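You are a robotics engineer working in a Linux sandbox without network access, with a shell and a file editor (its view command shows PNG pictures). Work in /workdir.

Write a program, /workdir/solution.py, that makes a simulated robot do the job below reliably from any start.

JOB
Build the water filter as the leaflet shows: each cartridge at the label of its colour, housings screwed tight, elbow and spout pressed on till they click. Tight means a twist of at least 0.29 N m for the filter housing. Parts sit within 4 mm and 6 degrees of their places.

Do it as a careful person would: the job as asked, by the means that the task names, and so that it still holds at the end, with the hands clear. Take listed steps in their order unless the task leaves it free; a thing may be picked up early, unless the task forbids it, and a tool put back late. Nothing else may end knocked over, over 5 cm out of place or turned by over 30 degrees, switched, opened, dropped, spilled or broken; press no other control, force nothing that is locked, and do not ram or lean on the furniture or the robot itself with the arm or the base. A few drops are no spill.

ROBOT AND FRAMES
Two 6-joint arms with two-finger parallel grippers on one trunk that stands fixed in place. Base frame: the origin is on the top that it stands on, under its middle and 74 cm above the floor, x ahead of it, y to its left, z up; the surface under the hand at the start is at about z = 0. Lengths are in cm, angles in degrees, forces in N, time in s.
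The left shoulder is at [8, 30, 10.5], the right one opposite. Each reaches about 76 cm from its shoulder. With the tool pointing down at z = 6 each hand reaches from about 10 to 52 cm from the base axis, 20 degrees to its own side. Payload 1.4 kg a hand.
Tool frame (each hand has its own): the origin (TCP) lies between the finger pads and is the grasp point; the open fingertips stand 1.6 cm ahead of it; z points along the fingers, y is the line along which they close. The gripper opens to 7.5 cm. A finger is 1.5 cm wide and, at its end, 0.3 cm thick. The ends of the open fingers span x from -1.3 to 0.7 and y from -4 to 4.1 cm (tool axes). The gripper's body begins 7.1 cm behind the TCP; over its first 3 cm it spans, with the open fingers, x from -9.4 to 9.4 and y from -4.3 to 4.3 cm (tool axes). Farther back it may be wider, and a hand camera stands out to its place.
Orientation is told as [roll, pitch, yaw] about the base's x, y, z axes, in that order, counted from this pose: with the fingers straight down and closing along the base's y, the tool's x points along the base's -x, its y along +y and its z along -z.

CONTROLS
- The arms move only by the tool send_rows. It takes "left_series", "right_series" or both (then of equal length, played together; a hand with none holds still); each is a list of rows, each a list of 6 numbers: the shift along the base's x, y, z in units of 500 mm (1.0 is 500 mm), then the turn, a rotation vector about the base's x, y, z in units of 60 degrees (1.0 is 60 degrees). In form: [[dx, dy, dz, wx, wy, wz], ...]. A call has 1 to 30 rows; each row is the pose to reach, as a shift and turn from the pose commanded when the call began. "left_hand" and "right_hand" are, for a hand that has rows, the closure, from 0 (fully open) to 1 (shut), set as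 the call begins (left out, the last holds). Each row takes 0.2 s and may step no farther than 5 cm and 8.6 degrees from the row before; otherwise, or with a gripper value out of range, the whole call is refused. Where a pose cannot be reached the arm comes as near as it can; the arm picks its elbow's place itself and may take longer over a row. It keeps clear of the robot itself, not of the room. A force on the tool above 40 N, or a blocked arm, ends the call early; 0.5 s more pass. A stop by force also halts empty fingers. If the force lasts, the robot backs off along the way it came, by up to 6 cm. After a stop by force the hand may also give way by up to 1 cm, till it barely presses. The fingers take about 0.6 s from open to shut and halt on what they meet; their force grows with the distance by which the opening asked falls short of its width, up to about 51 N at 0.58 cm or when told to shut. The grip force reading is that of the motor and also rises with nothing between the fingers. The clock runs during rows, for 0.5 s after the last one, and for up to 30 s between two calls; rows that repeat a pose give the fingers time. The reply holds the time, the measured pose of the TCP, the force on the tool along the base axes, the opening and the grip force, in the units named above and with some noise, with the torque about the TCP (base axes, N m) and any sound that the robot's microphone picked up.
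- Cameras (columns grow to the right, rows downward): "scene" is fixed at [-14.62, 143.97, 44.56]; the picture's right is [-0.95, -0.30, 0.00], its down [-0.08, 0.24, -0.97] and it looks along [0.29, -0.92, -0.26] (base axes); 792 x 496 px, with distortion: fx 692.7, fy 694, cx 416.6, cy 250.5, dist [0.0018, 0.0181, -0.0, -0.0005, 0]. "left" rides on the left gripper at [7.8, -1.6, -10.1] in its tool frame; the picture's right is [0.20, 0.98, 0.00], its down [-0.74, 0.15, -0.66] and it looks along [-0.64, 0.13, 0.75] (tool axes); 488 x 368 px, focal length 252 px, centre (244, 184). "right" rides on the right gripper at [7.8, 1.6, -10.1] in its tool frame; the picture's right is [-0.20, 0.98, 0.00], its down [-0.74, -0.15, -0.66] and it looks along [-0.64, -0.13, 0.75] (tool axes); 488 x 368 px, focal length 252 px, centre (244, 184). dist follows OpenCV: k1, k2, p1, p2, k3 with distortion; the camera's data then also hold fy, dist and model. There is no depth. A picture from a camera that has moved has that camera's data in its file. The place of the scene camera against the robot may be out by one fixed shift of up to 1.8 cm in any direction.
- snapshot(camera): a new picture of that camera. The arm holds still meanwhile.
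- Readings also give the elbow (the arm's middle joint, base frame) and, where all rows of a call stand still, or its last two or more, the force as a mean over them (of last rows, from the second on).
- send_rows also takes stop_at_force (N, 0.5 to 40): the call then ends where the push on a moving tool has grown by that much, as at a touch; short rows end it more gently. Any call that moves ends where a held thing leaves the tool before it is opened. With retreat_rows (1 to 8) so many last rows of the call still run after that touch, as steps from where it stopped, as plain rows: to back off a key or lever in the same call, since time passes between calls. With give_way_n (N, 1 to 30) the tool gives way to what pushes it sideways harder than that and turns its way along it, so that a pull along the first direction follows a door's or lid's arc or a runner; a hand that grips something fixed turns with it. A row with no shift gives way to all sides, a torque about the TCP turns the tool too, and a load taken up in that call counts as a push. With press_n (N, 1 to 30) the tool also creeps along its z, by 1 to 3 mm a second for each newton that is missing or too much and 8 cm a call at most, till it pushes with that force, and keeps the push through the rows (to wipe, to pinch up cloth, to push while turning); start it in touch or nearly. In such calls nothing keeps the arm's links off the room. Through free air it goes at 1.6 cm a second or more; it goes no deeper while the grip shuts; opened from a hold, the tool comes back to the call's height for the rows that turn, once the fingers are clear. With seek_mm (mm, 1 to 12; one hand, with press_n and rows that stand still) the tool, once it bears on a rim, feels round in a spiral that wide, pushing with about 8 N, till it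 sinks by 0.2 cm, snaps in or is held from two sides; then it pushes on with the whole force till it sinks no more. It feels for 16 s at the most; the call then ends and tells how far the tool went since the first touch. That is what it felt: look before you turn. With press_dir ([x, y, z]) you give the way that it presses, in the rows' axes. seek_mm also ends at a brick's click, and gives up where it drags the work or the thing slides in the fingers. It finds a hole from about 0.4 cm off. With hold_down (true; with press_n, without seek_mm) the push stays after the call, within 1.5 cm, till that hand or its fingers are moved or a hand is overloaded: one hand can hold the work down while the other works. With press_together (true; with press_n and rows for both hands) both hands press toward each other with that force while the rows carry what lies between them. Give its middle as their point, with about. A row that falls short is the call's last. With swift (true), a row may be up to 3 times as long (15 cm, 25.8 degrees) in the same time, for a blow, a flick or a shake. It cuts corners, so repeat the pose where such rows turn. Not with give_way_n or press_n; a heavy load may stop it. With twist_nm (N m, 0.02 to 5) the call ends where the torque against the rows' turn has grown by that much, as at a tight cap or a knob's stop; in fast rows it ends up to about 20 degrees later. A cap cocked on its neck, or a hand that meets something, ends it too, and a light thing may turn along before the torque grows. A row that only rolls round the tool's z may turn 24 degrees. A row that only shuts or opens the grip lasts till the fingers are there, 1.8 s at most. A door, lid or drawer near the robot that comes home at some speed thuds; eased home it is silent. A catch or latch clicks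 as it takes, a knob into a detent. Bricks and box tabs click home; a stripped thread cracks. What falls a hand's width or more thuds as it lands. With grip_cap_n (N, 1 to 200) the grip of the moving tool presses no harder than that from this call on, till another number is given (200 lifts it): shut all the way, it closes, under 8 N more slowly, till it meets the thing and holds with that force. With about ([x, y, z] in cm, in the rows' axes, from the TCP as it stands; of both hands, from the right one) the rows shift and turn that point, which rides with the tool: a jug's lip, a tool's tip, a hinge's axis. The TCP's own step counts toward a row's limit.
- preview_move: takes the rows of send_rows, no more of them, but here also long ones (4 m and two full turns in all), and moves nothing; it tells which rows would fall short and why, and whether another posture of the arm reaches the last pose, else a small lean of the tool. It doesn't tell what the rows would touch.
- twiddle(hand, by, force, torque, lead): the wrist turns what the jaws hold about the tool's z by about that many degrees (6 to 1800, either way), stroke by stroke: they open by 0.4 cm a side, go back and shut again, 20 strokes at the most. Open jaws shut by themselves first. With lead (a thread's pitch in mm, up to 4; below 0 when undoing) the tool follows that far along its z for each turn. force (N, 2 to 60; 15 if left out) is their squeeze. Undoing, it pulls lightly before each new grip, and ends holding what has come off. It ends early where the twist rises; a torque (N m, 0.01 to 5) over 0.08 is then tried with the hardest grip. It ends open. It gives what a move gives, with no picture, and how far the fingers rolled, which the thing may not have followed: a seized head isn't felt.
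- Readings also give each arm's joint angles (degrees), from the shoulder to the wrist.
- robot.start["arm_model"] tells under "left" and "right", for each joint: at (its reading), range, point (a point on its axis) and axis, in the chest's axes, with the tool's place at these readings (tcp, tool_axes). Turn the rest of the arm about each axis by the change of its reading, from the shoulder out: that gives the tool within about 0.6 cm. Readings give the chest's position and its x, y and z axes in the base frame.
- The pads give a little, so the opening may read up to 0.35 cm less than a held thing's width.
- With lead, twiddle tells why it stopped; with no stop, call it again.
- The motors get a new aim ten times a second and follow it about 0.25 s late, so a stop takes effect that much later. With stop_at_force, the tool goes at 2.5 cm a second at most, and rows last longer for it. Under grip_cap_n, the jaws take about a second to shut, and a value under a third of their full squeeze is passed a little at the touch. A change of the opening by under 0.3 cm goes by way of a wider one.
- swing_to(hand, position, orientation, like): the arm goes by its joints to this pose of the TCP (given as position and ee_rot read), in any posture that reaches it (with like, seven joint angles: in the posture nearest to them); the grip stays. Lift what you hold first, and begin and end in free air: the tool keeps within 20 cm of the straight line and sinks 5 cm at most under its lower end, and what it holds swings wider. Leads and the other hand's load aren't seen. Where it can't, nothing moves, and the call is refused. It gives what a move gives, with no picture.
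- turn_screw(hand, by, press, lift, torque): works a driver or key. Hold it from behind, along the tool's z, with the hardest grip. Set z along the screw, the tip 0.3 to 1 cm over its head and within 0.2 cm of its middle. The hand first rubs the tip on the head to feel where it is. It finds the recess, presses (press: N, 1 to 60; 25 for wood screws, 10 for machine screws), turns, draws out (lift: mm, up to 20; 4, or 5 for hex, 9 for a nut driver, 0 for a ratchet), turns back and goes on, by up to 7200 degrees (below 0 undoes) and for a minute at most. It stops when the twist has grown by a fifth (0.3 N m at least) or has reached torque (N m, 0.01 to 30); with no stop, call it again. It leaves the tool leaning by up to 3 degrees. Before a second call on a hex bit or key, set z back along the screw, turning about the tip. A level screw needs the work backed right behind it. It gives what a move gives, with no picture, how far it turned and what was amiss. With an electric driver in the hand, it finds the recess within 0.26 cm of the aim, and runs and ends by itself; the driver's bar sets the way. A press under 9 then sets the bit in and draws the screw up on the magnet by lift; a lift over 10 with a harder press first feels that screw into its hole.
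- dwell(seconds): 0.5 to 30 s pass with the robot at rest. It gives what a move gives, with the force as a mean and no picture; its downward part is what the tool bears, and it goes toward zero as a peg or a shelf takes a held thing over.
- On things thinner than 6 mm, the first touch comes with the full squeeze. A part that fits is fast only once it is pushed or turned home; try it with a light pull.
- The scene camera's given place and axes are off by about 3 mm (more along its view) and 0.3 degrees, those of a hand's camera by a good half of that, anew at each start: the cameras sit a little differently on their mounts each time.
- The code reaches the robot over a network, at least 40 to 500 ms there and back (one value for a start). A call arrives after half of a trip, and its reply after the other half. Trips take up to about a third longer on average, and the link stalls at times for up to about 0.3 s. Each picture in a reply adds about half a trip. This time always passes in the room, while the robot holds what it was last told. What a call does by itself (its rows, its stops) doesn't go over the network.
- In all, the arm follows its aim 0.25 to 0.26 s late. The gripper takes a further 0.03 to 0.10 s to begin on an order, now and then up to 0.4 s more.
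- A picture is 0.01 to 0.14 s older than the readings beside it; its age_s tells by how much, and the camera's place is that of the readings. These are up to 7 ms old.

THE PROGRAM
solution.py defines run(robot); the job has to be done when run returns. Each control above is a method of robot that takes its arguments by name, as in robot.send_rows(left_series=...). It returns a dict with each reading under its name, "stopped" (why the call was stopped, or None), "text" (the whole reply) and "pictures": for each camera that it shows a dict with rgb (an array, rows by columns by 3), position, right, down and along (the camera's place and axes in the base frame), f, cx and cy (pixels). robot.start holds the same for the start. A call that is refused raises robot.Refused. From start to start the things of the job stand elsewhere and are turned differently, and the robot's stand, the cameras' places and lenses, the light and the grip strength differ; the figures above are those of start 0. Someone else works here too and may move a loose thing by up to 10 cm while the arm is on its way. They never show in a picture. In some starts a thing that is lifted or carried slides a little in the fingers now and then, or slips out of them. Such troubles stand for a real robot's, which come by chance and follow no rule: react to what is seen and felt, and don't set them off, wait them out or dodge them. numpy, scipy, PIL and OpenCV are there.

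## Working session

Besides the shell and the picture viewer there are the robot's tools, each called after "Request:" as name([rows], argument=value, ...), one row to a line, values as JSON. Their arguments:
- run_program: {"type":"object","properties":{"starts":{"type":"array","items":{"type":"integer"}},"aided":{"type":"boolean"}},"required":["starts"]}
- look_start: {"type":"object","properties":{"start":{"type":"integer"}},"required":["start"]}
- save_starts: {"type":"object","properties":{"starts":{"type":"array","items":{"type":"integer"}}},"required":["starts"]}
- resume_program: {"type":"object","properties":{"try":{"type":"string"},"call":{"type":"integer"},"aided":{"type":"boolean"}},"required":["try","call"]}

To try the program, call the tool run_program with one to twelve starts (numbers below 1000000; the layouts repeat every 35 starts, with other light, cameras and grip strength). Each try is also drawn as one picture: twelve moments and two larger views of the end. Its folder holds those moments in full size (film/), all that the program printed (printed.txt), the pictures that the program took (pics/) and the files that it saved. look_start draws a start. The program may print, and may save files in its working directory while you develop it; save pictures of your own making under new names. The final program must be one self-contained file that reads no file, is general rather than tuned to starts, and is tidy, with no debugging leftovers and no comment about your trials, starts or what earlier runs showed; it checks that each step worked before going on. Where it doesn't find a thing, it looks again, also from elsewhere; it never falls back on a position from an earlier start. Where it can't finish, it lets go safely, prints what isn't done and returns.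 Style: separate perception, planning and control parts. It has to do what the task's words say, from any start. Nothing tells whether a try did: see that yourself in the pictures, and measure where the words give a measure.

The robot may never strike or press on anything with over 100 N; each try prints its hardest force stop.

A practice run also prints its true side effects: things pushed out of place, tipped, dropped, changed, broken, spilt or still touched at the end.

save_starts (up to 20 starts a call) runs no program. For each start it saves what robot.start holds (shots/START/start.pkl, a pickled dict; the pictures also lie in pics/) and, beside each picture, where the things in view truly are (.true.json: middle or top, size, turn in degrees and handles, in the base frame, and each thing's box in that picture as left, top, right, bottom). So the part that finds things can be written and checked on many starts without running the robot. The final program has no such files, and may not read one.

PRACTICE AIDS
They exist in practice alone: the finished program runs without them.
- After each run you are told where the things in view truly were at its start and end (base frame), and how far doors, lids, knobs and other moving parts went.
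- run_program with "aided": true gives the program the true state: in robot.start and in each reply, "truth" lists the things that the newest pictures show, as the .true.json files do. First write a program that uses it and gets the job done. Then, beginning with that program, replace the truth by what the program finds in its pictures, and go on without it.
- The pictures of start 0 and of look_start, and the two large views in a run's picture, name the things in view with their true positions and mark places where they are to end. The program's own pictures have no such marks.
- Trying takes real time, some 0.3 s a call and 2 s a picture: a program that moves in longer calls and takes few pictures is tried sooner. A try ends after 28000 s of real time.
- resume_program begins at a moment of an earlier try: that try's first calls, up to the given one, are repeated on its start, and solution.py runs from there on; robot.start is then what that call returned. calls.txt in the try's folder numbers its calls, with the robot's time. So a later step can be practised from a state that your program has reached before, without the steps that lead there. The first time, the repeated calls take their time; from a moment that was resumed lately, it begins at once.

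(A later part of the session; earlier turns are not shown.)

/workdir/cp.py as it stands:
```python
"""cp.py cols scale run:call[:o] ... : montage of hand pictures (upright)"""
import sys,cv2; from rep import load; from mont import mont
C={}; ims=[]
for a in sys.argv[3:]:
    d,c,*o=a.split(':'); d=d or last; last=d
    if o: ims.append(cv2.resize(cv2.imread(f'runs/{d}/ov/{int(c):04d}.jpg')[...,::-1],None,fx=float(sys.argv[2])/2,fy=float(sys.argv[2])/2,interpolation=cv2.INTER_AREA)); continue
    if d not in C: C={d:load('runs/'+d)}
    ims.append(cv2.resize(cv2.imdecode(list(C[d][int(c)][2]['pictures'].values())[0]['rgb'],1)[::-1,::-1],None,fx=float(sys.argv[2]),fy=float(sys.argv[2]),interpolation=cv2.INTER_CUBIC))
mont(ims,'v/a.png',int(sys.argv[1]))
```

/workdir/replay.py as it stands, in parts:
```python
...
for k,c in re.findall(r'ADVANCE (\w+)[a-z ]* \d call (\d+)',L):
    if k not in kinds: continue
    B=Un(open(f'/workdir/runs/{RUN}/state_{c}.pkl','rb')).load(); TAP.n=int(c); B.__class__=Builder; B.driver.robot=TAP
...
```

View /workdir/v/a.png

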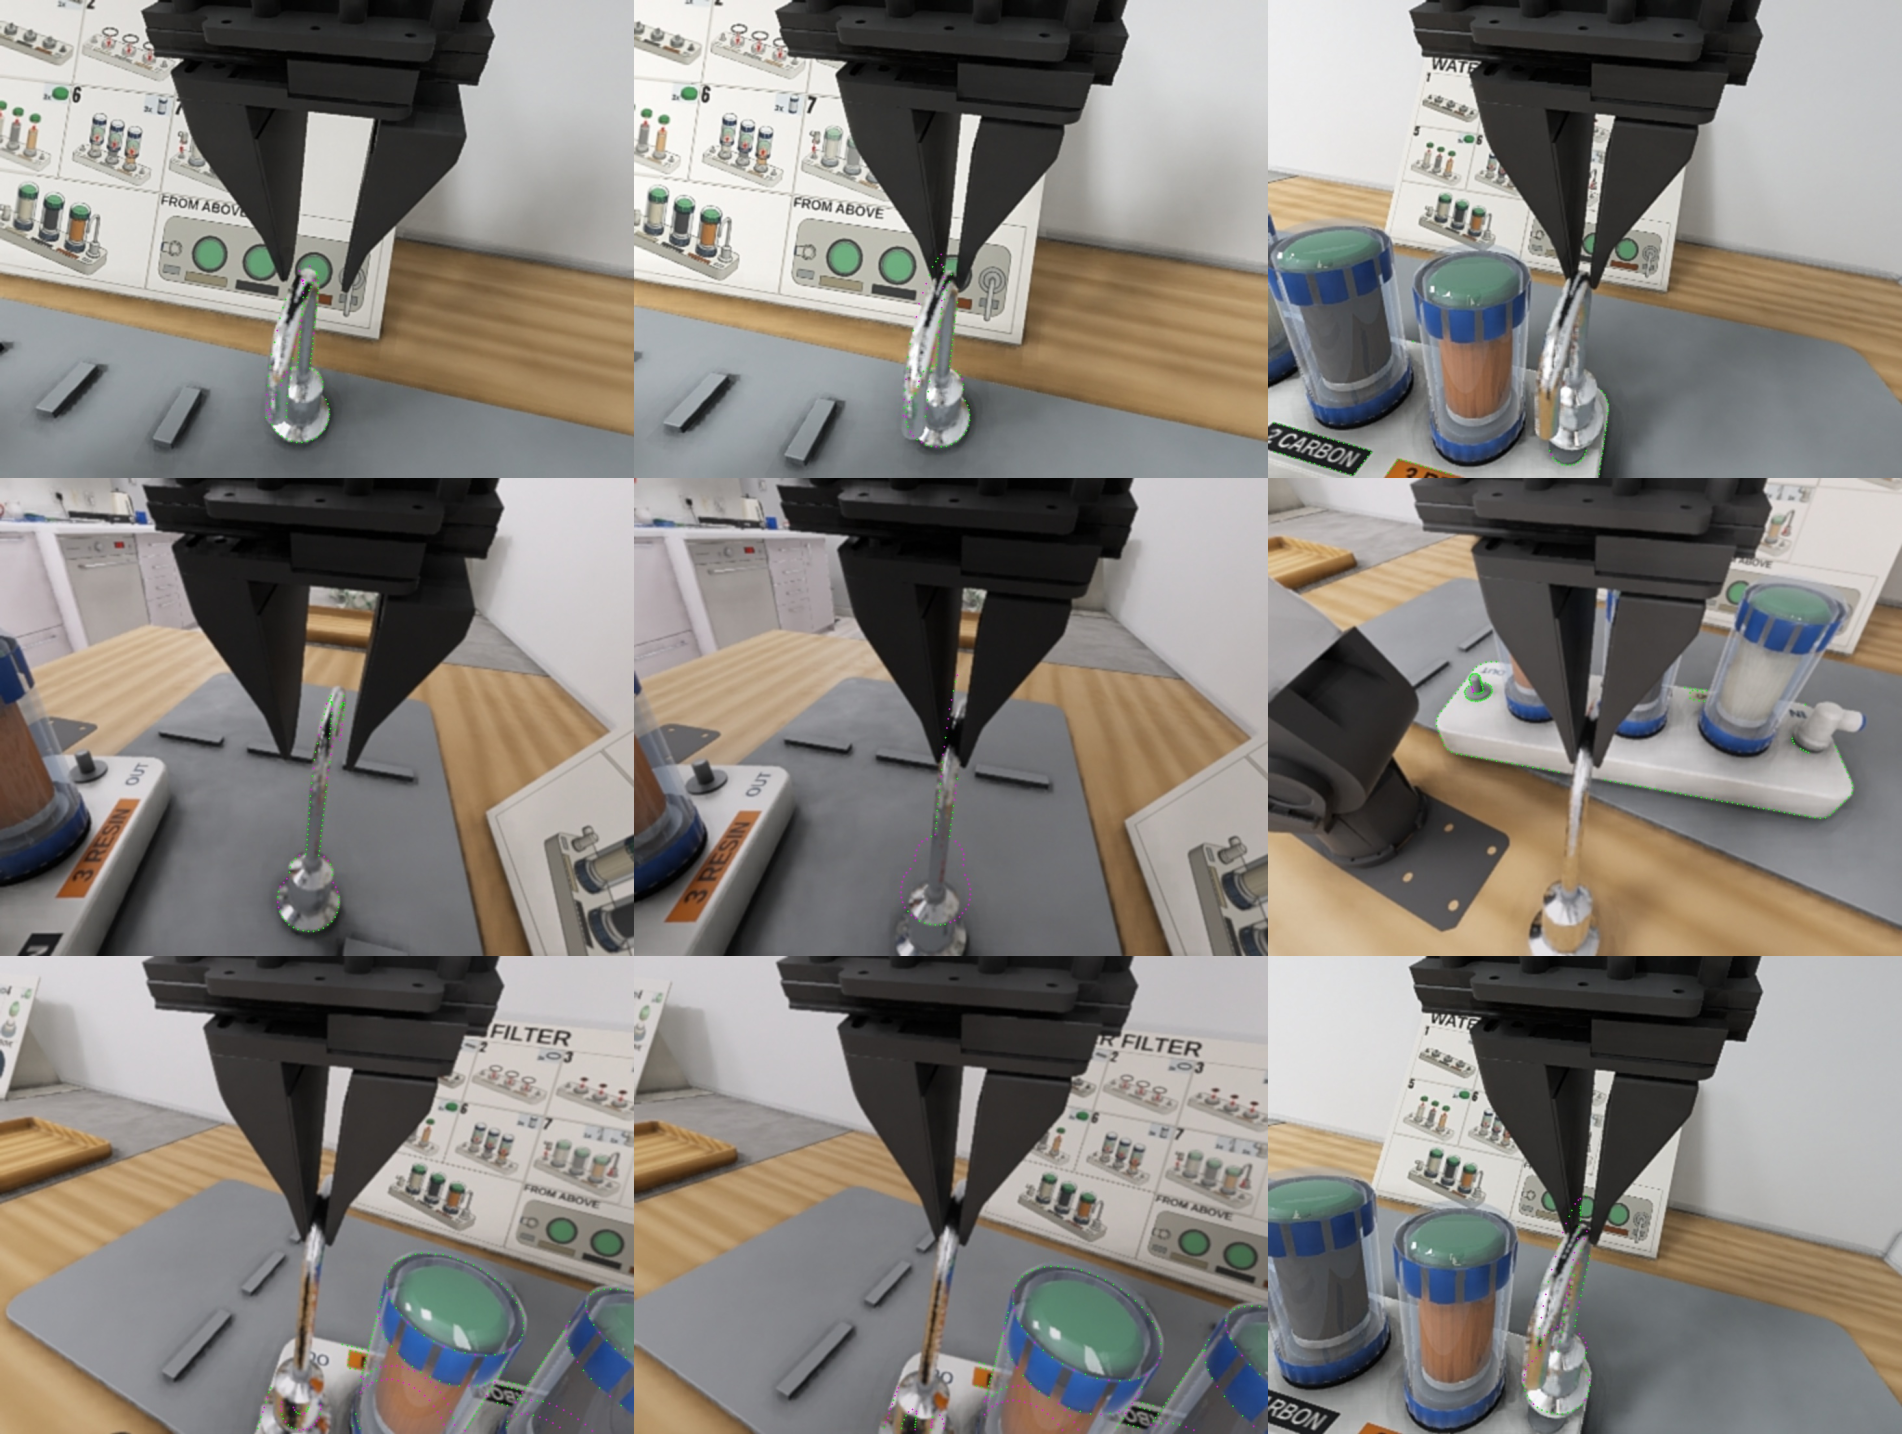

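```bash
cd /workdir; for s in 105 106 107 108 109 110 111 113 114 115 116; do echo 024_start$s; done | xargs -P2 -I{} timeout 200 python replay.py {} spout,elbow 2>&1 | tail -5; sed -i 's/^    if k not in kinds: continue/    if k not in kinds or len(sys.argv)>3 and int(c)>int(sys.argv[3]): continue/' replay.py; python replay.py 024_start112 spout,elbow 666; cat slides.py; sed -n 130,488p src/h_plan.py
```

```text
024_start105 20; 024_start106 24; 024_start108 18; 024_start107 25; 024_start109 70; 024_start111 19; 024_start113 25; 024_start114 25; 024_start115 14; 024_start110 55; 024_start116 24; 024_start112 12; import re,sys,glob,numpy as np
for d in sorted(glob.glob(f'runs/{sys.argv[1]}_*')):
    held=None; o=[]; n=0
    for l in open(d+'/log.txt'):
        m=re.match(r'#(\d+)',l)
        if m: c=int(m[1])
        if l.startswith('MOVE'): kind=re.split(' left| right',l)[0][5:]; held=False; k=0
        elif l.startswith('==='): held=None
        elif held is False and "hand': 1.0" in l: held=True
        elif held and "hand':" in l and "hand': 1.0" not in l: held=None
        elif held and l.startswith('   fit '+kind) and prev.split()[1]=='snap' and (kind!='seal' or sys.argv[1]>'015'):
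            mv=np.array(re.search(r'moved \[([^]]*)\]',l)[1].split(),float); t=float(re.search(r'turn (\S+)',l)[1]); k+=1; n+=1
            tt=re.search(r'ttilt (\d+)',l)
            if np.linalg.norm(mv)>.38 or t>4.5: o.append(f"#{c}({k}) {kind[:5]} {np.linalg.norm(mv):.1f} z{mv[2]:.1f} {t:.0f}° s{re.search(r'sup 0(...)',l)[1]} tt{tt and tt[1]}")
        prev=l
    print(d[9:],n,'; '.join(o))
def ways(tools, standoff, rise):
    """For each tool pose: itself, and the poses on its way in and on its way up."""
    return np.stack([tools, tools @ shift(-Z * standoff / 2), tools @ shift(-Z * standoff),
                     shift(Z * rise / 2) @ tools, shift(Z * rise) @ tools], -3)


def next_aim(kind, sight_line, catches):
    """Where beside its seat to aim a part next, given each earlier aim and the place at which the part then caught.

    A picture tells least along its line of sight; the height of the catches tells how far it has erred there,
    except for a ring, which tips in the fingers.
    """
    if not catches:
        return np.zeros(2)
    aims, places = map(np.array, zip(*catches))
    slope, height = norm(sight_line[:2]) / max(sight_line[2], 1.0), np.median(places[:, 2])
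    centre = [height * slope / (1 + (0.35 * slope) ** 2) * (abs(height) < 0.8 and kind not in RINGS), 0]
    offsets = grid(np.linspace(-1.2, 1.2, 61), np.linspace(-0.8, 0.8, 41)) * (0.5 if kind in RINGS else 1)
    chances = (1 + norm(offsets / [np.clip(0.15 * slope, 0.13, 0.3), 0.09]) ** 2 / 2) ** -2
    spots = (offsets + centre) @ turn(Z, heading(sight_line))[:2, :2].T
    chances *= np.prod(1 - 0.85 * np.exp(-(norm(spots[:, None] - places[:, :2]) / 0.14) ** 4), 1)
    likeliest = spots[cv2.GaussianBlur(chances.reshape(61, 41), (0, 0), 2).argmax()]
    return likeliest - np.clip(np.sum(places[:, :2] - aims, 0) / (len(aims) + 1), -0.25, 0.25)


def screens(thing, eyes, points):
    """For each eye and each point: whether an upright thing stands between them."""
    rays, top = eyes[:, None] - points, thing.middle + Z * thing.kind.height / 2 - points
    nearest = np.sum((rays * top)[..., :2], -1) / np.sum(rays[..., :2] ** 2, -1)
    return norm((np.clip(nearest, 0, top[:, 2] / rays[..., 2])[..., None] * rays - top)[..., :2]) < thing.kind.radius


class Planner:
    def __init__(self, world):
        self.world = world
        self.rng = np.random.default_rng(0)
        self.mishaps = {arm: [] for arm in world.arms}  # postures in which something went wrong

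    # ---- What is clear and in reach ----

    def obstacles(self, arm, ignore=(), alone=False):
        """All that an arm must keep off; 'alone' counts on the other arm to be parked."""
        solids = self.world.furniture()
        for thing in self.world.things:
            if thing not in ignore and thing.host is not arm:
                solids += thing.solids()
        for other in self.world.arms:
            if other is not arm:
                joints = PARKED if alone else other.joints
                solids += other.solids(joints) + [block([-9.4, -6, -9], [1, 6, 1.6]).moved(other.tool(joints))]
        return solids

    def hand_balls(self, arm, opening):
        """The gripper and what it holds."""
        load = self.world.load(arm)
        clouds = [solid.moved(load.seat).cloud()[::3] for solid in load.kind.solids] if load else []
        return np.vstack([gripper_balls(opening)] + [np.insert(cloud, 3, 0.2, 1) for cloud in clouds])

    def guard_gaps(self, arm, joints, hand, far=3.0):
        """For each posture and each ball of the arm: its distance from where the robot would refuse to go."""
        gaps = ball_gaps(*arm.balls(joints, hand, 0 * arm.errors), guarded_solids(arm, self.world.arms), far)
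        gaps[:, 0] = arm.camera_gap(joints)
        return gaps

    def gaps(self, arm, joints, hand, solids, far=3.0):
        """For each posture and each ball of the arm: its distance from the nearest solid or guarded zone."""
        centres, radii = arm.balls(joints, hand)
        return np.minimum(ball_gaps(centres, radii, solids, far), self.guard_gaps(arm, joints, hand, far)), radii

    def room(self, arm, joints, hand, solids):
        """How far each posture keeps from all solids; minus infinity if it is out of reach."""
        return np.where(arm.slack(joints) > -3, self.gaps(arm, joints, hand, solids)[0].min(1), -np.inf)

    def posture_costs(self, arm, tools, hand, solids):
        """The cost of each series of tool poses (series x poses); infinite if one is out of reach or not clear."""
        costs = np.full(len(tools), np.inf)
        able = np.flatnonzero(arm.slack(arm.reach(tools[:, 0])) > 0)
        if len(able):
            joints = arm.reach(tools[able])
            fine = (arm.slack(joints).min(1) > -2.5) & (self.gaps(arm, joints[:, 0], hand, solids, 0.1)[0].min(1) > 0)
            able, joints = able[fine], joints[fine]
        if len(able):
            gaps, radii = self.gaps(arm, joints.reshape(-1, 6), hand, solids)
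            gaps = gaps.reshape(len(able), -1, len(radii)).min(1)
            tight = np.clip(1 - gaps / (0.3 + 0.5 * radii), 0, 1)[:, radii > 0.5].max(1)
            yaw, _, elbow, _, lean, roll = joints[:, 0].T
            stretch = np.maximum(0, 60 - elbow) / 12 + (roll / 110) ** 2 + (lean / 60) ** 2 + (yaw / 100) ** 6
            strain = np.interp(arm.slack(joints).min(1), [-2.5, 0, 3], [4, 1, 0])
            strain += np.interp(self.guard_gaps(arm, joints[:, 0], hand).min(1), [0, 1.2], [8, 0])
            unlucky = sum(np.exp(-(joint_distance(joints[:, 0], other) / 35) ** 2) for other in self.mishaps[arm])
            costs[able] = np.where(gaps.min(1) > 0, 3 * tight + stretch + strain + 3 * unlucky, np.inf)
        return costs

    def holds(self, thing, pose, ignore=(), rise=LIFT, leaving=True):
        grasps, poses = GRASPS[thing.kind], alike(thing.kind, pose)
        tools = np.array([ways(shift(Z * grasp.drop * leaving) @ poses @ grasp.pose, grasp.standoff, rise)
                          for grasp in grasps])
        squeezed = 1 if leaving or self.world.over_manifold(thing.middle) else thing.kind.squeezed
        slant = np.abs(tools[:, :, 0, 2, 1])
        costs = np.full((len(self.world.arms), *slant.shape), np.inf)
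        for arm, own in zip(self.world.arms, costs):
            solids = self.obstacles(arm, (thing, *ignore), alone=True)
            for width, opening in {(grasp.width, grasp.opening) for grasp in grasps}:
                chosen = np.array([[grasp.width == width] for grasp in grasps]) & (slant < 0.55)
                if chosen.any():
                    hand = np.vstack([gripper_balls(opening), gripper_balls(width * squeezed)])
                    own[chosen] = self.posture_costs(arm, tools[chosen], hand, solids) + 4 * slant[chosen]
        costs += 17 * norm(np.cross(axis_of(poses), axis_of(pose)))
        return Holds(costs.min(2), poses[costs.argmin(2)])

    # ---- Which thing goes where next, and by which grasp ----

    def link(self, thing, source, target, step=None):
        """The best move between two holds."""
        grasps = GRASPS[thing.kind]
        costs = source.costs + target.costs + [grasp.cost if grasp.exact or not step else np.inf for grasp in grasps]
        a, g = np.unravel_index(costs.argmin(), costs.shape)
        return Move(thing, self.world.arms[a], grasps[g], source.poses[a, g], target.poses[a, g], costs[a, g], step)

    def shun(self, move):
        """From now on prefer other grasps to that of a move that went wrong."""
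        pose = move.target if move.thing.host is move.arm else move.source
        self.mishaps[move.arm].append(move.arm.reach(pose @ move.grasp.pose))

    def at_source(self, thing, ignore=()):
        return self.holds(thing, thing.pose, ignore, leaving=False)

    def at_seat(self, thing, step, ignore=()):
        return self.holds(thing, self.world.manifold.pose @ step.seat, ignore, step.entry + HOVERS[-1])

    def next_move(self, steps):
        """A move that brings one of these steps nearer: straight to the seat, by a detour, or by making room."""
        pairs = [(thing, step) for step in steps for thing in self.world.loose(step.kind)]
        stray = next((thing for thing, _ in pairs if self.world.over_manifold(thing.middle)), None)
        if stray:
            pairs = [pair for pair in pairs if pair[0] is stray]
            steps = sorted(steps, key=lambda step: norm(place_of(self.world.manifold.pose @ step.seat) - stray.middle))
        sources = {thing: self.at_source(thing) for thing in dict(pairs)}
        for step in steps:
            things = [thing for thing in sources if thing.kind is step.kind]
            seat = things and self.at_seat(things[0], step)
            move = cheapest(self.link(thing, sources[thing], seat, step) for thing in things)
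            if move:
                return move.cost > 8 and self.detour(move.thing, step) or move
        for plan, (thing, step) in itertools.product((self.detour, self.clearing), pairs):
            move = plan(thing, step)
            if move:
                return move
        return None

    def free_spots(self, thing, radius, count, keep_off=()):
        """Places on even ground, clear of other things and in easy reach, where a thing can be put down."""
        world = self.world
        points = np.vstack([thing.middle * [1, 1, 0], grid(np.arange(14, 52, 2), np.arange(-64, 65, 2), [0])])
        ground = world.floor(points[:, None] + lathe([(radius + 1, 0), (radius / 2, 0)]))
        points[:, 2] = ground[:, 0]
        solids = [solid for other in world.things if other is not thing for solid in other.solids()]
        room = np.min([solid.distance(points + 2 * Z) for solid in (*solids, *world.fixtures(), *keep_off)], 0) - radius
        ranges = np.sort([norm((points - arm.base)[:, :2]) for arm in world.arms], 0)
        costs = np.maximum(9 - room, 0) + np.abs(ranges[0] - 30) / 4 + ranges[1] / 15 + norm(points - thing.middle) / 20
        costs[(room < 2.5) | (np.ptp(ground, axis=1) > 0)] = np.inf
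        spots = []
        while len(spots) < count and np.isfinite(costs.min()):
            spots.append(points[costs.argmin()])
            costs[norm(points - spots[-1]) < 9] = np.inf
        return spots

    def stops(self, thing, keep_off=()):
        """Batches of poses in which a thing could be put down on its way: standing and, if it has fallen, lying."""
        kind = thing.kind
        for spot in self.free_spots(thing, kind.radius, 8, keep_off):
            yield shift(spot) @ turn(Z, [0] if kind.round else np.arange(0, 360, 30))
        if lying(thing.pose) or kind is CAP and thing.pose[2, 2] < 0:
            ground = thing.middle * [1, 1, 0] + Z * self.world.floor(thing.middle)
            laid = kind.on_its_side if kind.round else shift(-ground) @ thing.pose
            for spot in self.free_spots(thing, max(kind.height / 2, kind.radius), 4, keep_off):
                yield shift(spot) @ turn(Z, np.arange(0, 180 if kind in CARTRIDGES else 360, 30)) @ laid

    def detour(self, thing, step, ignore=()):
        """The first move of the best way to a seat on which the thing may be put down and taken anew."""
        nodes = [self.at_source(thing, ignore), self.at_seat(thing, step, ignore)]
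        if any(np.isinf(node.costs).all() for node in nodes):
            return None
        for count, poses in enumerate(self.stops(thing)):
            nodes += [self.holds(thing, pose) for pose in poses]
            links = [[self.link(thing, a, b, step if b is nodes[1] else None) for b in nodes] for a in nodes]
            costs = np.array([[link.cost + 3 for link in row] for row in links])
            following = dijkstra(costs.T, indices=1, return_predecessors=True)[1][0]
            if following > 0 and count > 1:
                return links[0][following]
        return None

    def clearing(self, thing, step):
        """A move that takes another loose thing out of the way of this one."""
        others = sorted((other for other in self.world.loose() if other is not thing),
                        key=lambda other: norm(other.middle - thing.middle) - other.kind.height)
        for ignore in [[other] for other in others[:3]] + [others]:
            wish = self.detour(thing, step, ignore)
            if not wish:
                continue
            tools = ways(np.array([wish.source, wish.target]) @ wish.grasp.pose, wish.grasp.standoff, LIFT)
            joints, hand = wish.arm.reach(tools.reshape(-1, 4, 4)), gripper_balls(wish.grasp.opening)
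            needed = [post(4, 0, 20).moved(shift(point * [1, 1, 0]))
                      for point in carry(tools[:, 0], [[0, 0, 0], [8, 0, -14], [-5, 0, -18]]).reshape(-1, 3)]
            for other in ignore:
                if self.room(wish.arm, joints, hand, other.solids()).min() < 0:
                    source = self.at_source(other)
                    move = cheapest(self.link(other, source, self.holds(other, pose))
                                    for poses in self.stops(other, needed) for pose in poses)
                    if move:
                        return move
        return None

    def strokes(self, housing):
        """An arm and a grasp for long clockwise strokes round a housing; their first, last and entry angle."""
        angles = np.arange(720, 0, -10.0)
        best = (np.inf,)
        for arm, grasp in itertools.product(self.world.arms, GRASPS[HOUSING]):
            if not grasp.exact:
                continue
            solids = self.obstacles(arm, [housing], alone=True)
            tools = housing.pose @ turn(Z, angles[:36]) @ grasp.pose
            heights = shift([0 * Z, 0.5 * Z, -Z]) @ tools[:, None]
            costs = self.posture_costs(arm, heights, gripper_balls(grasp.width + 1.2), solids)
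            doors = self.posture_costs(arm, tools[:, None] @ shift([-2 * Z, -4 * Z]), gripper_balls(7), solids)
            for length in range(3, 18):
                spans = np.lib.stride_tricks.sliding_window_view(np.tile([costs, doors], 2), length + 1, 1)
                means = spans[0].mean(1) + spans[1].min(1)
                first = means.argmin()
                cost = means[first] + grasp.cost + 50 / length
                if cost < best[0]:
                    best = (cost, arm, grasp, *angles[[first, first + length, first + spans[1, first].argmin()]])
        if np.isinf(best[0]):
            raise Setback("no hand can turn the housing")
        return best[1:]

    # ---- Ways through free air ----

    def lead_in(self, arm, tool, grasp):
        """The posture farthest back along the fingers from which the hand can come straight in."""
        joints = arm.reach(tool @ shift(-Z * np.linspace(grasp.standoff, 12, 8)[:, None]))
        joints = arm.within(joints[:max(1, leading(arm.slack(joints) > -3))])
        rooms = self.room(arm, joints, gripper_balls(grasp.opening), self.obstacles(arm))
        return joints[max(0, leading(rooms >= min(rooms[0] - 0.1, 1.5)) - 1)]

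    def route(self, arm, goal, opening):
        """Postures that lead the arm to a goal: up, across and down. A load is carried no higher than it has to be."""
        solids, hand = self.obstacles(arm), self.hand_balls(arm, opening)

        def room(joints):
            return self.room(arm, joints, hand, solids)

        def raised(joints, height):
            tool = arm.tool(joints)
            rise = min(height - carry(tool, hand[:, :3])[:, 2].min(), norm(place_of(arm.pose - arm.tool(goal))[:2]))
            if rise < 1:
                return joints[None]
            way = arm.reach(shift(np.linspace(0, rise, 9)[:, None] * Z) @ tool)
            way[1:, 3] = arm.within(way[1:], -1)[:, 3]
            rooms = room(way)
            return way[:max(1, leading(rooms >= min(rooms[0] - 0.1, 1.5)))]

        tries = [(9.5, 2.5, 0), (13, 2.5, 0)] if self.world.load(arm) else []
        for height, margin, count in tries + [(17, 2.5, 60), (17, 1.5, 120), (17, 0.6, 250)]:
            up, down = raised(arm.joints, height), raised(goal, height)[::-1]
            across = self.connect(arm, up[-1], down[0], room, margin, count)
            if across is not None:
                return np.vstack([up, across, down])
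        raise Setback("no clear way for the arm")

    def connect(self, arm, start, goal, room, margin, count):
        """The shortest chain of random postures from start to goal that keeps a margin, or None."""
        ends = np.array([start, goal])
        end_rooms, end_places = room(ends), place_of(arm.tool(ends))

        def free(joints):
            away = norm(place_of(arm.tool(joints))[:, None] - end_places)
            return room(joints) >= np.minimum(margin, (end_rooms - 0.3 + 0.06 * margin * away).min(1))

        if free(polyline(ends, 3.0)).all():
            return ends
        if not count:
            return None
        nodes = start + self.rng.uniform(-0.2, 1.2, (count, 1)).clip(0, 1) * (goal - start)
        nodes += self.rng.uniform(0.15, 1, (count, 1)) * self.rng.normal([0, -25, 5, 0, 0, 0], 20, (count, 6))
        nodes = arm.within(nodes.clip(Arm.LOW, Arm.HIGH))
        nodes = np.vstack([ends, nodes[free(nodes)]])
        lengths = joint_distance(nodes[:, None], nodes) + 3
        checked = set()
        while len(checked) < 2 * count:
            previous = dijkstra(lengths, indices=1, return_predecessors=True)[1]
            if previous[0] < 0:
                break
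            chain = [0]
            while chain[-1] != 1:
                chain.append(previous[chain[-1]])
            for edge in set(itertools.pairwise(chain)) - checked:
                checked.add(edge)
                if not free(polyline(nodes[list(edge)], 3.0)).all():
                    lengths[edge] = lengths[edge[::-1]] = np.inf
                    break
            else:
                return nodes[chain]
        return None

    # ---- Where to look from ----

    @staticmethod
    def visibility(view, joints, points, hidden=None):
        """How well the camera of a hand's view would show each point from each posture, from 0 to 1."""
        cameras = view.arm.tool(joints) @ view.arm.mount
        as_now = carry(view.pose @ inverse(cameras), points)
        return view.shows(view.project(as_now), hidden) * np.clip((62 - norm(as_now - view.eye)) / 30, 0, 1)

    def vantage(self, view, tool, wanted):
        """The posture nearest to a tool pose from which a share of the manifold shows past the load and the parts."""
        arm, manifold = view.arm, self.world.manifold
        changes = grid(range(-15, 16, 3), range(-15, 16, 3), (-8, -4, 0, 3, 6), (0, 15, 30))
        joints = arm.reach(shift(changes[:, :3]) @ tool @ turn(Y, changes[:, 3]))
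        able = (arm.slack(joints) > 0) | ~changes.any(1)
        changes, joints = changes[able], arm.within(joints[able], 1.2)
        points = carry(manifold.pose, grid(np.linspace(-16, 16, 17), (-5, -2, 2, 5), [0]))
        shown = self.visibility(view, joints, points, self.world.hidden_by_load(view))
        for thing in self.world.things:
            if thing.host is manifold:
                shown[screens(thing, place_of(arm.tool(joints) @ arm.mount), points)] = 0
        costs = norm(changes * [1, 1, 1, 0.4]) + 250 * wanted * np.maximum(0, wanted - shown.mean(1))
        hand, solids = self.hand_balls(arm, arm.opening), self.obstacles(arm)
        return next(joints[i] for i in np.argsort(costs)
                    if not changes[i].any() or self.room(arm, joints[[i]], hand, solids)[0] > 2)

    def lookouts(self, views, count, focus=None, earlier=()):
        """For the arm of each view, postures that add most to earlier views of the table, or of a focus on it."""
        points = carry(self.world.board.pose, grid(np.arange(-36, 34, 4), np.arange(-52, 59, 4), [2.5]))
        points = points[np.min([solid.distance(points) for solid in self.world.fixtures()], 0) > 1]
        if focus is None:
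            wanted = 1 / (1 + self.world.board.solids()[0].distance(points) / 10)
        else:
            wanted = np.exp(-(norm((points - focus)[:, :2]) / 14) ** 2)
        for view in earlier:
            wanted *= 1 - 0.6 * self.visibility(view, view.joints, points)
        postures = np.array([[yaw, shoulder, elbow, 84, lean, roll]
                             for yaw, lean, roll in grid(range(-84, 85, 14), (-20, 0, 20), range(-110, 111, 55))
                             for shoulder, elbow in ((-42, 120), (-25, 100), (-5, 85), (15, 62), (27, 50))])
        postures[:, 0] += self.rng.uniform(-5, 5)
        choices, chosen = {}, {view.arm: [] for view in views}
        for view in views:
            solids = self.obstacles(view.arm, alone=True)
            clear = view.arm.within(postures)
            clear = clear[self.room(view.arm, clear, gripper_balls(0), solids) > 2.5]
            choices[view.arm] = clear, self.visibility(view, clear, points) * self.rng.uniform(0.9, 1, (len(clear), 1))
        for _, (arm, (clear, quality)) in itertools.product(range(count), choices.items()):
            novelty = np.min([joint_distance(clear, other) / 50 for other in chosen[arm]] + [np.ones(len(clear))], 0)
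            best = np.argmax(quality @ wanted * novelty)
            chosen[arm].append(clear[best])
            wanted *= 1 - 0.6 * quality[best]
        return {arm: min(itertools.permutations(stops),
                         key=lambda order: joint_distance(np.array(order), [arm.joints, *order[:-1]]).sum())
                for arm, stops in chosen.items()}
```

```bash
cd /workdir; W=140 ./ll 024_start110 1183 1229; python cp.py 3 1.0 024_start110:732:o :736:o :740:o :745:o :747:o :752:o 2>&1 | tail -1; grep -h "SETTLE miss" runs/02[0-4]_*/log.txt runs/019_*/log.txt | awk '{print int($3*5)/5}' | sort -n | uniq -c | tr '\n' ';'
```

```text
#729s fit spout sup 0.49 n 35 moved [-0.65 -0.63 0.11] turn 1.0 tilt 9.8
 SLIDE spout False [ 0.07 -0. -4.4 ]
 rel before [1.25 6.22 1.4 ] [0.15 0.31]
#730 t1302 l n6 [15.8,30.45,15.71] F [-7.7,-2.4,-16.9] w 0.72 52.6 the left upper arm leant on something,up to 16 N | hardest press of base,
PRINT Trying again: the left arm has met something.
#731 t1308 l n27 [35.58,28.33,14.42] F [2.7,-0.5,1.1] w 0.72 53.2 the left upper arm leant on something,up to 20 N | hardest press of base,t
#732s fit spout sup 0.48 n 36 moved [0.65 0.01 0.03] turn 7.1 tilt 8.3
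#733 t1311 l n7 S15 [35.32,29.34,12.91] F [0.6,-1.0,0.6] w 0.72 52.6 hardest press of base,trunk or arm so far: 47 N | stops so far: 1 | sto
#734 t1312 l n3 {left_hand: 0.67} [35.38,29.29,12.93] F [1.2,0.8,0.7] w 2.41 0.2 hardest press of base,trunk or arm so far: 47 N | stops so 
#735 t1314 l n5 [35.67,29.03,16.97] F [-2.8,0.9,-1.2] w 2.41 0.1 hardest press of base,trunk or arm so far: 47 N | stops so far: 1
#736s fit spout sup 0.59 n 44 moved [ 0.27 -1.13 -0.16] turn 6.3 tilt 3.9
=== ADVANCE spout 1 call 736 cpu 52
 mem 260 MB wall 49
MOVE spout left tilt -0 cost 2.2 [37.31 26.05 9.22] -> [36. 36. 0.7] None
#737 t1317 l n5 {left_hand: 0.67} [37.69,26.66,17.72] F [-2.3,-0.8,-1.8] w 2.41 0.0 hardest press of base,trunk or arm so far: 47 N | stops 
#738s fit spout sup 0.73 n 74 moved [ 0.04 0.92 -1.29] turn 5.1 tilt 2.0
#739 t1319 l n5 [36.97,26.01,14.84] F [4.6,0.3,2.1] w 2.41 0.0 hardest press of base,trunk or arm so far: 47 N | stops so far: 1
#740s fit spout sup 0.75 n 77 moved [-0.04 -0.06 -0.35] turn 0.2 tilt 1.9
PRINT Trying again: the spout has moved.
#741 t1321 l n3 {left_hand: 0.67} [36.89,26.0,14.83] F [-1.3,0.1,-1.6] w 2.41 0.1 hardest press of base,trunk or arm so far: 47 N | stops so
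#742 t1322 l n5 [38.64,25.9,18.43] F [-4.1,0.3,-3.2] w 2.41 0.0 hardest press of base,trunk or arm so far: 47 N | stops so far: 1
=== ADVANCE spout 1 call 742 cpu 53
 mem 260 MB wall 50
MOVE spout left tilt 10 cost 12.6 [37.35 26.25 7.7 ] -> [18.38 29.51 4.22] OUT
#743 t1325 l n4 {left_hand: 0.67} [38.2,25.0,16.44] F [0.3,1.3,-0.3] w 2.41 0.0 hardest press of base,trunk or arm so far: 47 N | stops so f
#744s fit spout sup 0.79 n 75 moved [ 0.01 0.09 -0.4 ] turn 0.3 tilt 1.4
#745 t1327 l n5 [36.97,25.6,14.06] F [4.6,-0.7,0.9] w 2.41 0.0 hardest press of base,trunk or arm so far: 47 N | stops so far: 1
#746s fit spout sup 0.74 n 79 moved [-0.03 0.14 -0.08] turn 0.7 tilt 0.4
#747 t1329 l n5 [36.86,26.48,11.65] F [4.5,-1.4,0.9] w 2.41 0.0 hardest press of base,trunk or arm so far: 47 N | stops so far: 1
#748 t1331 l n3 [36.8,26.67,10.98] F [4.1,-2.2,1.9] w 2.41 0.1 hardest press of base,trunk or arm so far: 47 N | stops so far: 1
#749 t1332 l n3 {grip_cap_n: 200,left_hand: 1.0} [36.65,26.69,10.87] F [-0.6,-0.5,-1.0] w 0.72 53.6 hardest press of base,trunk or arm so fa
#750 t1333 l n2 {left_hand: 1.0} [36.65,26.69,10.87] F [-1.0,0.1,-1.1] w 0.72 53.3 hardest press of base,trunk or arm so far: 47 N | stops s
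#751 t1335 l n5 [36.6,26.74,13.28] F [-2.1,-0.2,-2.4] w 0.72 53.1 hardest press of base,trunk or arm so far: 47 N | stops so far: 1
#752s fit spout sup 0.81 n 55 moved [-0.01 -0.02 -0. ] turn 2.5 tilt 2.6
#753 t1338 l n17 [45.18,26.15,24.13] F [1.7,0.0,0.3] w 0.03 37.9 hardest press of base,trunk or arm so far: 47 N | stops so far: 1 | stopped
PRINT Trying again: the left arm was stopped in row 8 (left hand): the held thing left the tool; CM.
#754 t1339 l n3 {left_hand: 0.67} [45.19,26.19,24.12] F [-0.4,-0.6,-0.1] w 2.39 0.1 hardest press of base,trunk or arm so far: 47 N | stops 
#755 t1340 l n4 [45.91,25.92,27.07] F [4.3,0.1,2.6] w 2.39 0.0 hardest press of base,trunk or arm so far: 47 N | stops so far: 1
=== ADVANCE spout 1 call 755 cpu 55
TypeError: 'NoneType' object is not subscriptable
     23 0.2;     11 0.4;     14 0.6;      6 0.8;      3 1;      2 1.2;      1 2.6;
```

```bash
cd /workdir; for f in runs/019_*/log.txt runs/02[0-4]_*/log.txt; do n=$(grep -c "leant\|hardest press" $f); [ $n -gt 0 ] && echo "$f $(grep -o 'so far: [0-9]* N' $f | tail -1) $(grep -n 'leant\|struck\|ramm' $f | cut -d' ' -f1 | tr '\n' ' ')"; done; grep -n -m3 "hardest press" runs/024_start110/log.txt | cut -c1-420; grep "SETTLE miss \(0.[6-9]\|[1-9]\)" runs/02[0-4]_*/log.txt runs/019_*/log.txt -n | sed 's/runs.//; s/.log.txt//; s/ *SETTLE miss//' | tr '\n' ';'
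```

```text
runs/024_start110/log.txt so far: 47 N 1127:#684 1128:#685 1129:#686 1130:#687 1131:#688 1132:#689 1182:#728 1187:#730 1189:#731 
1129:#686 t1238 send l n5 {'stop_at_force': 25} [20.24, 29.99, 12.91] F [-1.5, 1.9, 15.5] T [-0.21, 0.15, -0.1] w 0.74 52.9 the left upper arm leant on something, up to 37 N | hardest press of base, trunk or arm so far: 37 N
1130:#687 t1241 send l n6 {'stop_at_force': 25} [20.7, 30.43, 12.69] F [-3.9, -0.5, 1.4] T [0.04, -0.14, 0.13] w 0.74 53.2 the left upper arm leant on something, up to 48 N | hardest press of base, trunk or arm so far: 47 N | stops so far: 1 | stopped in row 6 (left hand): the arm was blocked; the commanded pose is now the measured one
1131:#688 t1242 send l n2  [20.65, 30.31, 12.71] F [-0.9, 2.4, 3.5] T [-0.03, -0.29, 0.0] w 0.74 53.3 the left upper arm leant on something, up to 34 N | hardest press of base, trunk or arm so far: 47 N | stops so far: 1
021_start82:232: 0.81 tol 0.13;021_start82:244: 0.68 tol 0.13;024_start109:1120: 0.77 tol 0.13;024_start109:1130: 0.90 tol 0.13;024_start109:1221: 0.69 tol 0.13;024_start109:1231: 0.71 tol 0.13;024_start109:1241: 0.71 tol 0.13;024_start109:1251: 0.66 tol 0.13;024_start109:1261: 0.73 tol 0.13;024_start109:1271: 0.68 tol 0.13;024_start109:1281: 0.69 tol 0.13;024_start109:1291: 0.67 tol 0.13;024_start109:1301: 0.66 tol 0.13;024_start109:1329: 1.07 tol 0.15;024_start109:1346: 0.91 tol 0.15;024_start109:1362: 0.77 tol 0.13;024_start109:1384: 0.90 tol 0.13;024_start110:1082: 1.23 tol 0.15;024_start110:1099: 2.63 tol 0.15;024_start110:1122: 0.85 tol 0.13;024_start110:1172: 0.79 tol 0.13;024_start115:346: 0.71 tol 0.13;024_start115:358: 0.97 tol 0.13;024_start115:370: 1.09 tol 0.13;024_start115:382: 1.23 tol 0.13;024_start115:395: 1.02 tol 0.15;
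```

```bash
cd /workdir; W=230 ./ll 024_start115 385 412; sed -n 1,122p src/e_world.py
```

```text
#242s fit washer sup 0.67 n 24 moved [0.01 0.04 0.01] turn 0.2 tilt 14.9
#243 t319 r n3 [7.13,11.45,11.22] F [0.9,-0.2,-3.2] w 2.55 12.6 
#244s fit washer sup 0.67 n 24 moved [0.01 0.04 0.01] turn 0.1 tilt 15.5
 SLIDE washer False [-0.18 0.54 4.46]
#245 t321 r n18 [7.04,11.6,11.21] F [0.7,-1.1,3.1] w 2.55 12.6 right hand out of reach,approached as far as the arm can: row 4 (row 4: the arm would meet the robots body; short by 0.4 cm and 2.0 degrees)
#246 t322 r n17 [7.03,11.6,11.2] F [1.1,-0.1,1.4] w 2.55 12.9 right hand out of reach,approached as far as the arm can: row 3 (row 3: the arm would meet the robots body; short by 0.4 cm and 2.0 degrees)
#247 t323 r n17 [7.03,11.59,11.19] F [0.4,0.0,1.7] w 2.55 12.4 right hand out of reach,approached as far as the arm can: row 3 (row 3: the arm would meet the robots body; short by 0.4 cm and 2.0 degrees)
#248 t324 r n17 [7.03,11.59,11.18] F [0.9,-0.6,2.1] w 2.55 12.4 right hand out of reach,approached as far as the arm can: row 3 (row 3: the arm would meet the robots body; short by 0.4 cm and 2.0 degrees)
 SETTLE miss 1.02 tol 0.15
#249s fit washer sup 0.68 n 24 moved [0.01 0.04 0.01] turn 0.1 tilt 14.4
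 fit manifold sup 0.80 n 93 moved [-0.17 -0.25 -0.12] turn 0.9 tilt 1.4
#250 t326 r n18 [7.02,11.58,11.17] F [0.7,-0.9,0.9] w 2.55 12.2 right hand out of reach,approached as far as the arm can: row 3 (row 3: the arm would meet the robots body; short by 0.4 cm and 2.0 degrees)
PRINT Trying again: the right arm has met something.
#251 t330 r n21 [44.81,-1.3,9.85] F [-9.4,-4.2,21.5] w 2.55 12.5 
PRINT Trying again: the right arm has met something.
#252 t332 r n4 [44.9,-1.21,9.85] F [-11.0,-6.2,21.0] w 2.55 12.2 
PRINT Trying again: the right arm has met something.
#253 t335 r n10 S8 [44.67,-1.28,10.24] F [0.7,-0.6,0.8] w 2.55 12.3 stopped in row 3 (right hand): the force on the tool changed by as much as was asked; the commanded pose now lies on the rows line,as far along as the tool got
#254 t336 r n3 {right_hand: 0.41} [44.67,-1.29,10.24] F [0.7,1.5,0.1] w 4.43 0.0 heard: thud
#255 t338 r n5 [40.16,0.27,10.36] F [1.1,1.6,-1.9] w 4.43 0.1 
=== ADVANCE washer 1 call 255 cpu 23
 mem 246 MB wall 9
#256 t342 r n19 {right_hand: 0.96} [23.89,-9.74,22.84] F [0.8,0.6,-1.8] w 0.41 0.0 
#257s
#258 t345 r n10 {right_hand: 0.96} [34.42,5.69,22.88] F [-1.3,-3.0,-1.5] w 0.41 0.0 
from d_parts import *
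# ======================================================================================
# Perception 3: what is known of the workplace
# ======================================================================================


TALLEST = 14.5  # no loose thing stands higher


class Setback(Exception):
    """Something didn't go as planned."""


@dataclass(eq=False)
class Thing:
    """A thing and what it rests on: a landmark of its own, the manifold or an arm."""
    kind: Kind
    host: object
    seat: np.ndarray = field(default_factory=lambda: np.eye(4))

    @property
    def pose(self):
        return self.host.pose @ self.seat

    @property
    def middle(self):
        return place_of(self.pose @ shift(Z * self.kind.height / 2))

    def solids(self):
        pose = self.pose
        return [solid.moved(pose) for solid in self.kind.solids]

    def rest_on(self, host, pose):
        self.host, self.seat = host, inverse(host.pose) @ pose


def leash(kind, pose, spread):
    """A tether that also keeps a round thing from spinning, which no picture would show."""
    return tether(pose, spread) + np.diag([0, 0, 0, 0, 0, 100.0 * kind.round])


def adrift(kind, pose):
    """A landmark for a thing of which it isn't known what it rests on."""
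    return Landmark(pose, pose, leash(kind, pose, [2, 2, 0.4, 8, 8, 20]))


class World:
    def __init__(self, arms):
        self.arms = arms
        self.atlas = Atlas(arms)
        self.board = None
        self.easel = None
        self.manifold = None
        self.things = []
        self.uncharted = [block([-200, -200, 0], [200, 200, TALLEST])]  # where things may stand unseen
        self.as_laid_out = True  # no part can have fallen yet
        self.lost_at = None
        self.glimpsed_at = None  # where a missing thing has shown, but not well enough
        self.casts = {}  # the board's hue in each hand's camera
        self.stages = leaflet()
        self.steps = [step for stage in self.stages for step in stage]

    def open_steps(self):
        """What is left of the first stage that isn't done."""
        left = ([step for step in stage if not step.done] for stage in self.stages)
        return next(filter(None, left), [])

    def missing(self):
        """The kind of each thing whose place isn't known."""
        needed = Counter([MANIFOLD] + [step.kind for step in self.steps])
        return list((needed - Counter(thing.kind for thing in self.things)).elements())

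    def lose(self, thing):
        self.things.remove(thing)
        self.lost_at = thing.middle
        self.uncharted = [post(14, 0, min(thing.kind.height + 2, TALLEST)).moved(shift(thing.middle * [1, 1, 0]))]

    def load(self, arm):
        return next((thing for thing in self.things if thing.host is arm), None)

    def loose(self, kind=None):
        return [thing for thing in self.things
                if isinstance(thing.host, Landmark) and thing is not self.manifold and kind in (None, thing.kind)]

    def fixtures(self):
        """The robot's stand, and what lies round the board: the walls, the table's edges and the leaflet."""
        room = [block([37.5, -200, 0], [80, 200, 200]), block([-200, -100, 0], [200, -58.5, 200]),
                block([-200, 60, 0], [200, 200, 5])]
        easels = [self.easel.pose] if self.easel else self.board.pose @ shift(grid([18.5], (-7, 7), [0]))
        return ([solid.moved(self.board.pose) for solid in room] + stand_solids(self.arms)
                + [solid.moved(pose) for solid in EASEL.solids for pose in easels])

    def furniture(self):
        known = self.board.solids() + self.fixtures() if self.board else stand_solids(self.arms)
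        return [block([-200, -200, -20], [200, 200, 0])] + known + self.uncharted

    def floor(self, points):
        """The height of the table, the board or one of its rests under each point."""
        heights = np.zeros(points.shape[:-1])
        for solid, top in zip(self.board.solids(), [BOARD_TOP] + 6 * [REST_TOP]):
            heights[solid.distance(points * [1, 1, 0]) < 0] = top
        return heights

    def over_manifold(self, points):
        """Which points lie on or above the manifold's top face."""
        return self.manifold.solids()[0].distance(points * [1, 1, 0] + Z * (self.manifold.pose[2, 3] - 1.5)) < 0

    def rests(self, kind, pose, doubt=0.4):
        """How a part that stands at about this pose may rest: on the board, leaning on its edge, or on the table."""
        below = place_of(pose) * [1, 1, 0] - 50 * Z
        beyond, *probes = self.board.solids()[0].distance(below + 0.01 * np.array([0 * Z, X, Y, Z]))
        upright = shift(place_of(pose) * [1, 1, 0]) @ swing(axis_of(pose), Z) @ turn(turn_of(pose))
        poses = []
        if beyond < doubt:
            heights = self.floor(below + lathe([(0.3, 0), (kind.radius / 2, 0)])).reshape(2, -1).clip(BOARD_TOP)
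            poses += [shift(Z * height) @ upright for height in sorted({heights[0].min(), heights.max()})]
        if -doubt < beyond < kind.radius + doubt:
            sine = min(BOARD_TOP / (kind.radius + np.clip(beyond, 0, kind.radius)), 0.5)
            lean = turn(np.cross(Z, unit(probes - beyond)), np.degrees(np.arcsin(sine)))
            poses.append(shift(Z * kind.radius * sine) @ about(place_of(upright), lean) @ upright)
        return poses + [upright] * int(beyond > kind.radius - doubt)
```

```bash
cd /workdir; grep -n "MOVE" runs/024_start115/log.txt | sed -n 4,9p | cut -c1-130; n=$(grep -n "MOVE washer" runs/024_start115/log.txt | sed -n 3p | cut -d: -f1); W=190 ./ll 024_start115 $n 346 | sed 's/right hand out of reach,approached as far as the arm can/OOR/' | cut -c1-150
```

```text
175:MOVE washer left tilt -0 cost 0.6 [45.06 13.57  1.63] -> [24.1  12.66  5.73] station 1
220:MOVE washer left tilt 10 cost 1.4 [45.05  6.05  1.64] -> [15.69 12.37  5.47] station 2
262:MOVE washer right tilt 20 cost 2.5 [45.05 -1.46  1.65] -> [ 7.26 12.    5.3 ] station 3
418:MOVE washer left tilt 20 cost 2.7 [45.31 -1.85  1.58] -> [ 7.16 11.85  5.18] station 3
462:MOVE black cartridge left tilt 57 cost 10.0 [49.29 52.67  1.89] -> [15.65 12.41  6.03] station 2
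509:MOVE orange cartridge left tilt 12 cost 2.0 [29.22 41.19  4.7 ] -> [ 7.25 11.99  5.74] station 3
MOVE washer right tilt 20 cost 2.5 [45.05 -1.46 1.65] -> [ 7.26 12. 5.3 ] station 3
#168 t244 l n22 [28.55,29.82,56.56] F [-0.5,1.2,-1.1] w 4.42 0.2 
#169 t248 r n20 {right_hand: 0.41} [41.12,-2.5,14.13] F [4.9,4.2,3.1] w 4.4 0.1 
#170s fit washer sup 0.98 n 37 moved [-0.13 -0.01 -0.02] turn 0.0 tilt 0.0
#171 t251 r n8 [43.63,-1.77,7.02] F [-1.5,1.0,0.5] w 4.4 0.0 
#172s fit washer sup 0.95 n 36 moved [-0.14 -0.15 -0.05] turn 0.1 tilt 0.1
#173 t252 r n5 [44.77,-1.52,3.67] F [-0.1,0.6,1.2] w 4.4 0.0 
#174 t254 r n3 [44.93,-1.62,2.99] F [-0.9,0.3,1.9] w 4.4 0.1 
#175 t255 r n3 {grip_cap_n: 15,right_hand: 1.0} [44.9,-1.52,2.88] F [-4.2,-4.0,0.3] w 2.71 13.3 
#176 t256 r n2 {right_hand: 1.0} [44.97,-1.62,2.89] F [-2.4,-1.1,-0.1] w 2.64 12.8 
#177 t258 r n5 [44.89,-1.73,5.07] F [0.1,-0.4,-0.7] w 2.64 13.1 
#178s fit washer sup 0.95 n 34 moved [-0.04 0.03 -0.04] turn 0.5 tilt 0.4
#179 t264 r n26 [6.92,11.58,11.03] F [-0.4,7.4,2.0] w 2.64 12.8 
#180s fit washer sup 0.91 n 32 moved [ 0. 0.04 -0.01] turn 1.3 tilt 1.3
 fit manifold sup 0.92 n 195 moved [0.05 0.13 0.05] turn 0.3 tilt 1.1
#181 t265 r n3 [6.96,11.76,9.87] F [0.5,-2.0,0.8] w 2.64 13.1 
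#182s fit washer sup 0.79 n 28 moved [-0.01 0.01 -0.01] turn 0.2 tilt 1.2
 fit manifold sup 0.92 n 178 moved [ 0.03 0.01 -0.07] turn 0.1 tilt 1.2
#183 t266 r n2 [6.95,11.7,9.16] F [0.0,-2.2,0.6] w 2.64 13.1 
#184s fit washer sup 0.83 n 29 moved [ 0. 0.04 -0.02] turn 0.1 tilt 1.2
 fit manifold sup 0.93 n 180 moved [ 0.01 0.01 -0.03] turn 0.1 tilt 1.3
 rel before [ 0.03 -0.06 2.09] [0. 0.]
#185 t268 r n3 S15 [6.98,11.79,8.92] F [0.4,4.2,2.9] w 2.63 12.5 
#186 t269 r n3 S15 [6.99,11.77,8.58] F [1.4,3.1,4.8] w 2.66 11.2 
#187s fit washer sup 0.58 n 19 moved [-0.05 -0.23 0.13] turn 36.2 tilt 35.6
#188 t270 r n4 [7.11,11.72,9.84] F [-0.5,-0.2,-1.8] w 2.66 10.5 
#189s fit washer sup 0.88 n 29 moved [ 0.01 -0.1 0.08] turn 14.8 tilt 35.3
 SLIDE washer False [ 0. -0.15 1.65]
 rel before [-0.09 0.22 2.98] [-0. 0.14]
#190 t276 r n23 [7.03,11.58,8.78] F [0.1,3.3,-1.4] w 2.66 10.9 
#191 t277 r n3 S15 [7.05,11.69,8.48] F [0.6,-1.8,1.5] w 2.66 10.4 
#192 t278 r n3 S15 [7.04,11.92,8.35] F [0.8,-0.1,2.8] w 2.59 10.5 
#193s fit washer sup 0.60 n 21 moved [ 0.01 -0.02 0.06] turn 1.1 tilt 1.2
#194 t280 r n4 S15 [7.16,12.08,7.96] F [-0.7,-0.6,0.9] w 2.55 13.8 
#195s fit washer sup 0.33 n 11 moved [-0.26 -1.07 -0.04] turn 29.8 tilt 26.8
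#196 t281 r n4 [7.22,12.05,9.52] F [-0.2,0.8,-2.6] w 2.55 14.2 
#197s fit washer sup 0.47 n 15 moved [-0.22 -0.68 -0.17] turn 22.8 tilt 19.0
 SLIDE washer False [-0.03 -0. 1.39]
 rel before [-0.25 -0.35 2.96] [0.03 0.27]
#198 t283 r n3 [6.96,11.45,8.76] F [-0.1,-0.7,-0.6] w 2.55 13.7 
#199 t284 r n3 S15 [6.96,11.46,8.23] F [-0.4,-0.2,1.3] w 2.55 13.1 
#200 t285 r n3 S15 [6.96,11.41,7.97] F [-0.1,-1.1,3.9] w 2.56 12.6 
#201s fit washer sup 0.27 n 9 moved [-0.26 -1.06 0.03] turn 25.6 tilt 23.4
#202 t287 r n4 [6.94,11.36,9.47] F [1.0,-0.5,-3.2] w 2.56 13.1 
#203s fit washer sup 0.34 n 10 moved [-0.23 -0.69 -0.16] turn 22.5 tilt 20.0
 SLIDE washer False [0.05 0.25 1.41]
 rel before [0.06 0.33 2.91] [-0.05 -0.26]
#204 t288 r n3 [6.99,11.92,8.73] F [-1.1,-2.2,-0.2] w 2.56 12.9 
#205 t289 r n3 S15 [7.0,12.03,8.21] F [0.0,0.6,1.7] w 2.56 13.2 
#206 t290 r n3 S15 [7.04,12.18,7.99] F [-0.9,-0.2,2.1] w 2.56 12.6 
#207s fit washer sup 0.35 n 12 moved [-0.24 -1.09 -0. ] turn 28.9 tilt 26.6
#208 t292 r n4 [6.99,12.23,9.55] F [-0.1,-0.7,-2.0] w 2.56 12.7 
#209s fit washer sup 0.56 n 19 moved [-0.14 -0.69 0. ] turn 31.5 tilt 29.5
 SLIDE washer False [-0.01 -0.32 1.42]
 rel before [0.14 0.14 2.98] [0.05 0.17]
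#210 t294 r n25 [7.0,12.17,9.33] F [0.7,2.3,0.7] w 2.56 12.8 OOR: row 9 (row 9: the arm would meet the robots body; short by 0.4 cm and 2
#211 t296 r n19 [7.0,12.16,9.33] F [0.1,2.4,0.6] w 2.56 12.8 OOR: row 3 (row 3: the arm would meet the robots body; short by 0.4 cm and 3
 SETTLE miss 0.29 tol 0.13
#212 t296 r n23 S15 [7.0,12.16,9.33] F [0.3,1.4,0.4] w 2.56 12.5 OOR: row 1 (row 1: the arm would meet the robots body; short by 0.3 cm a
#213 t297 r n24 S15 [7.0,12.16,9.33] F [0.0,2.4,-0.1] w 2.56 12.3 OOR: row 1 (row 1: the arm would meet the robots body; short by 0.4 cm 
#214s fit washer sup 0.59 n 20 moved [-0.02 0.04 -0. ] turn 0.8 tilt 20.5
#215 t298 r n3 [6.98,11.95,10.12] F [0.1,0.3,-2.4] w 2.55 12.8 
#216s fit washer sup 0.61 n 21 moved [0.01 0.03 0. ] turn 0.7 tilt 19.6
 SLIDE washer False [0.12 0.17 2.73]
 rel before [0.15 0.31 3.52] [-0.08 0.19]
#217 t300 r n20 [6.99,11.83,10.03] F [0.9,1.7,0.3] w 2.55 12.7 OOR: row 4 (row 4: the arm would meet the robots body; short by 0.4 cm and
#218 t301 r n18 [6.99,11.83,10.02] F [0.6,1.3,0.3] w 2.55 12.9 OOR: row 1 (row 1: the arm would meet the robots body; short by 0.4 cm and
 SETTLE miss 0.71 tol 0.13
```

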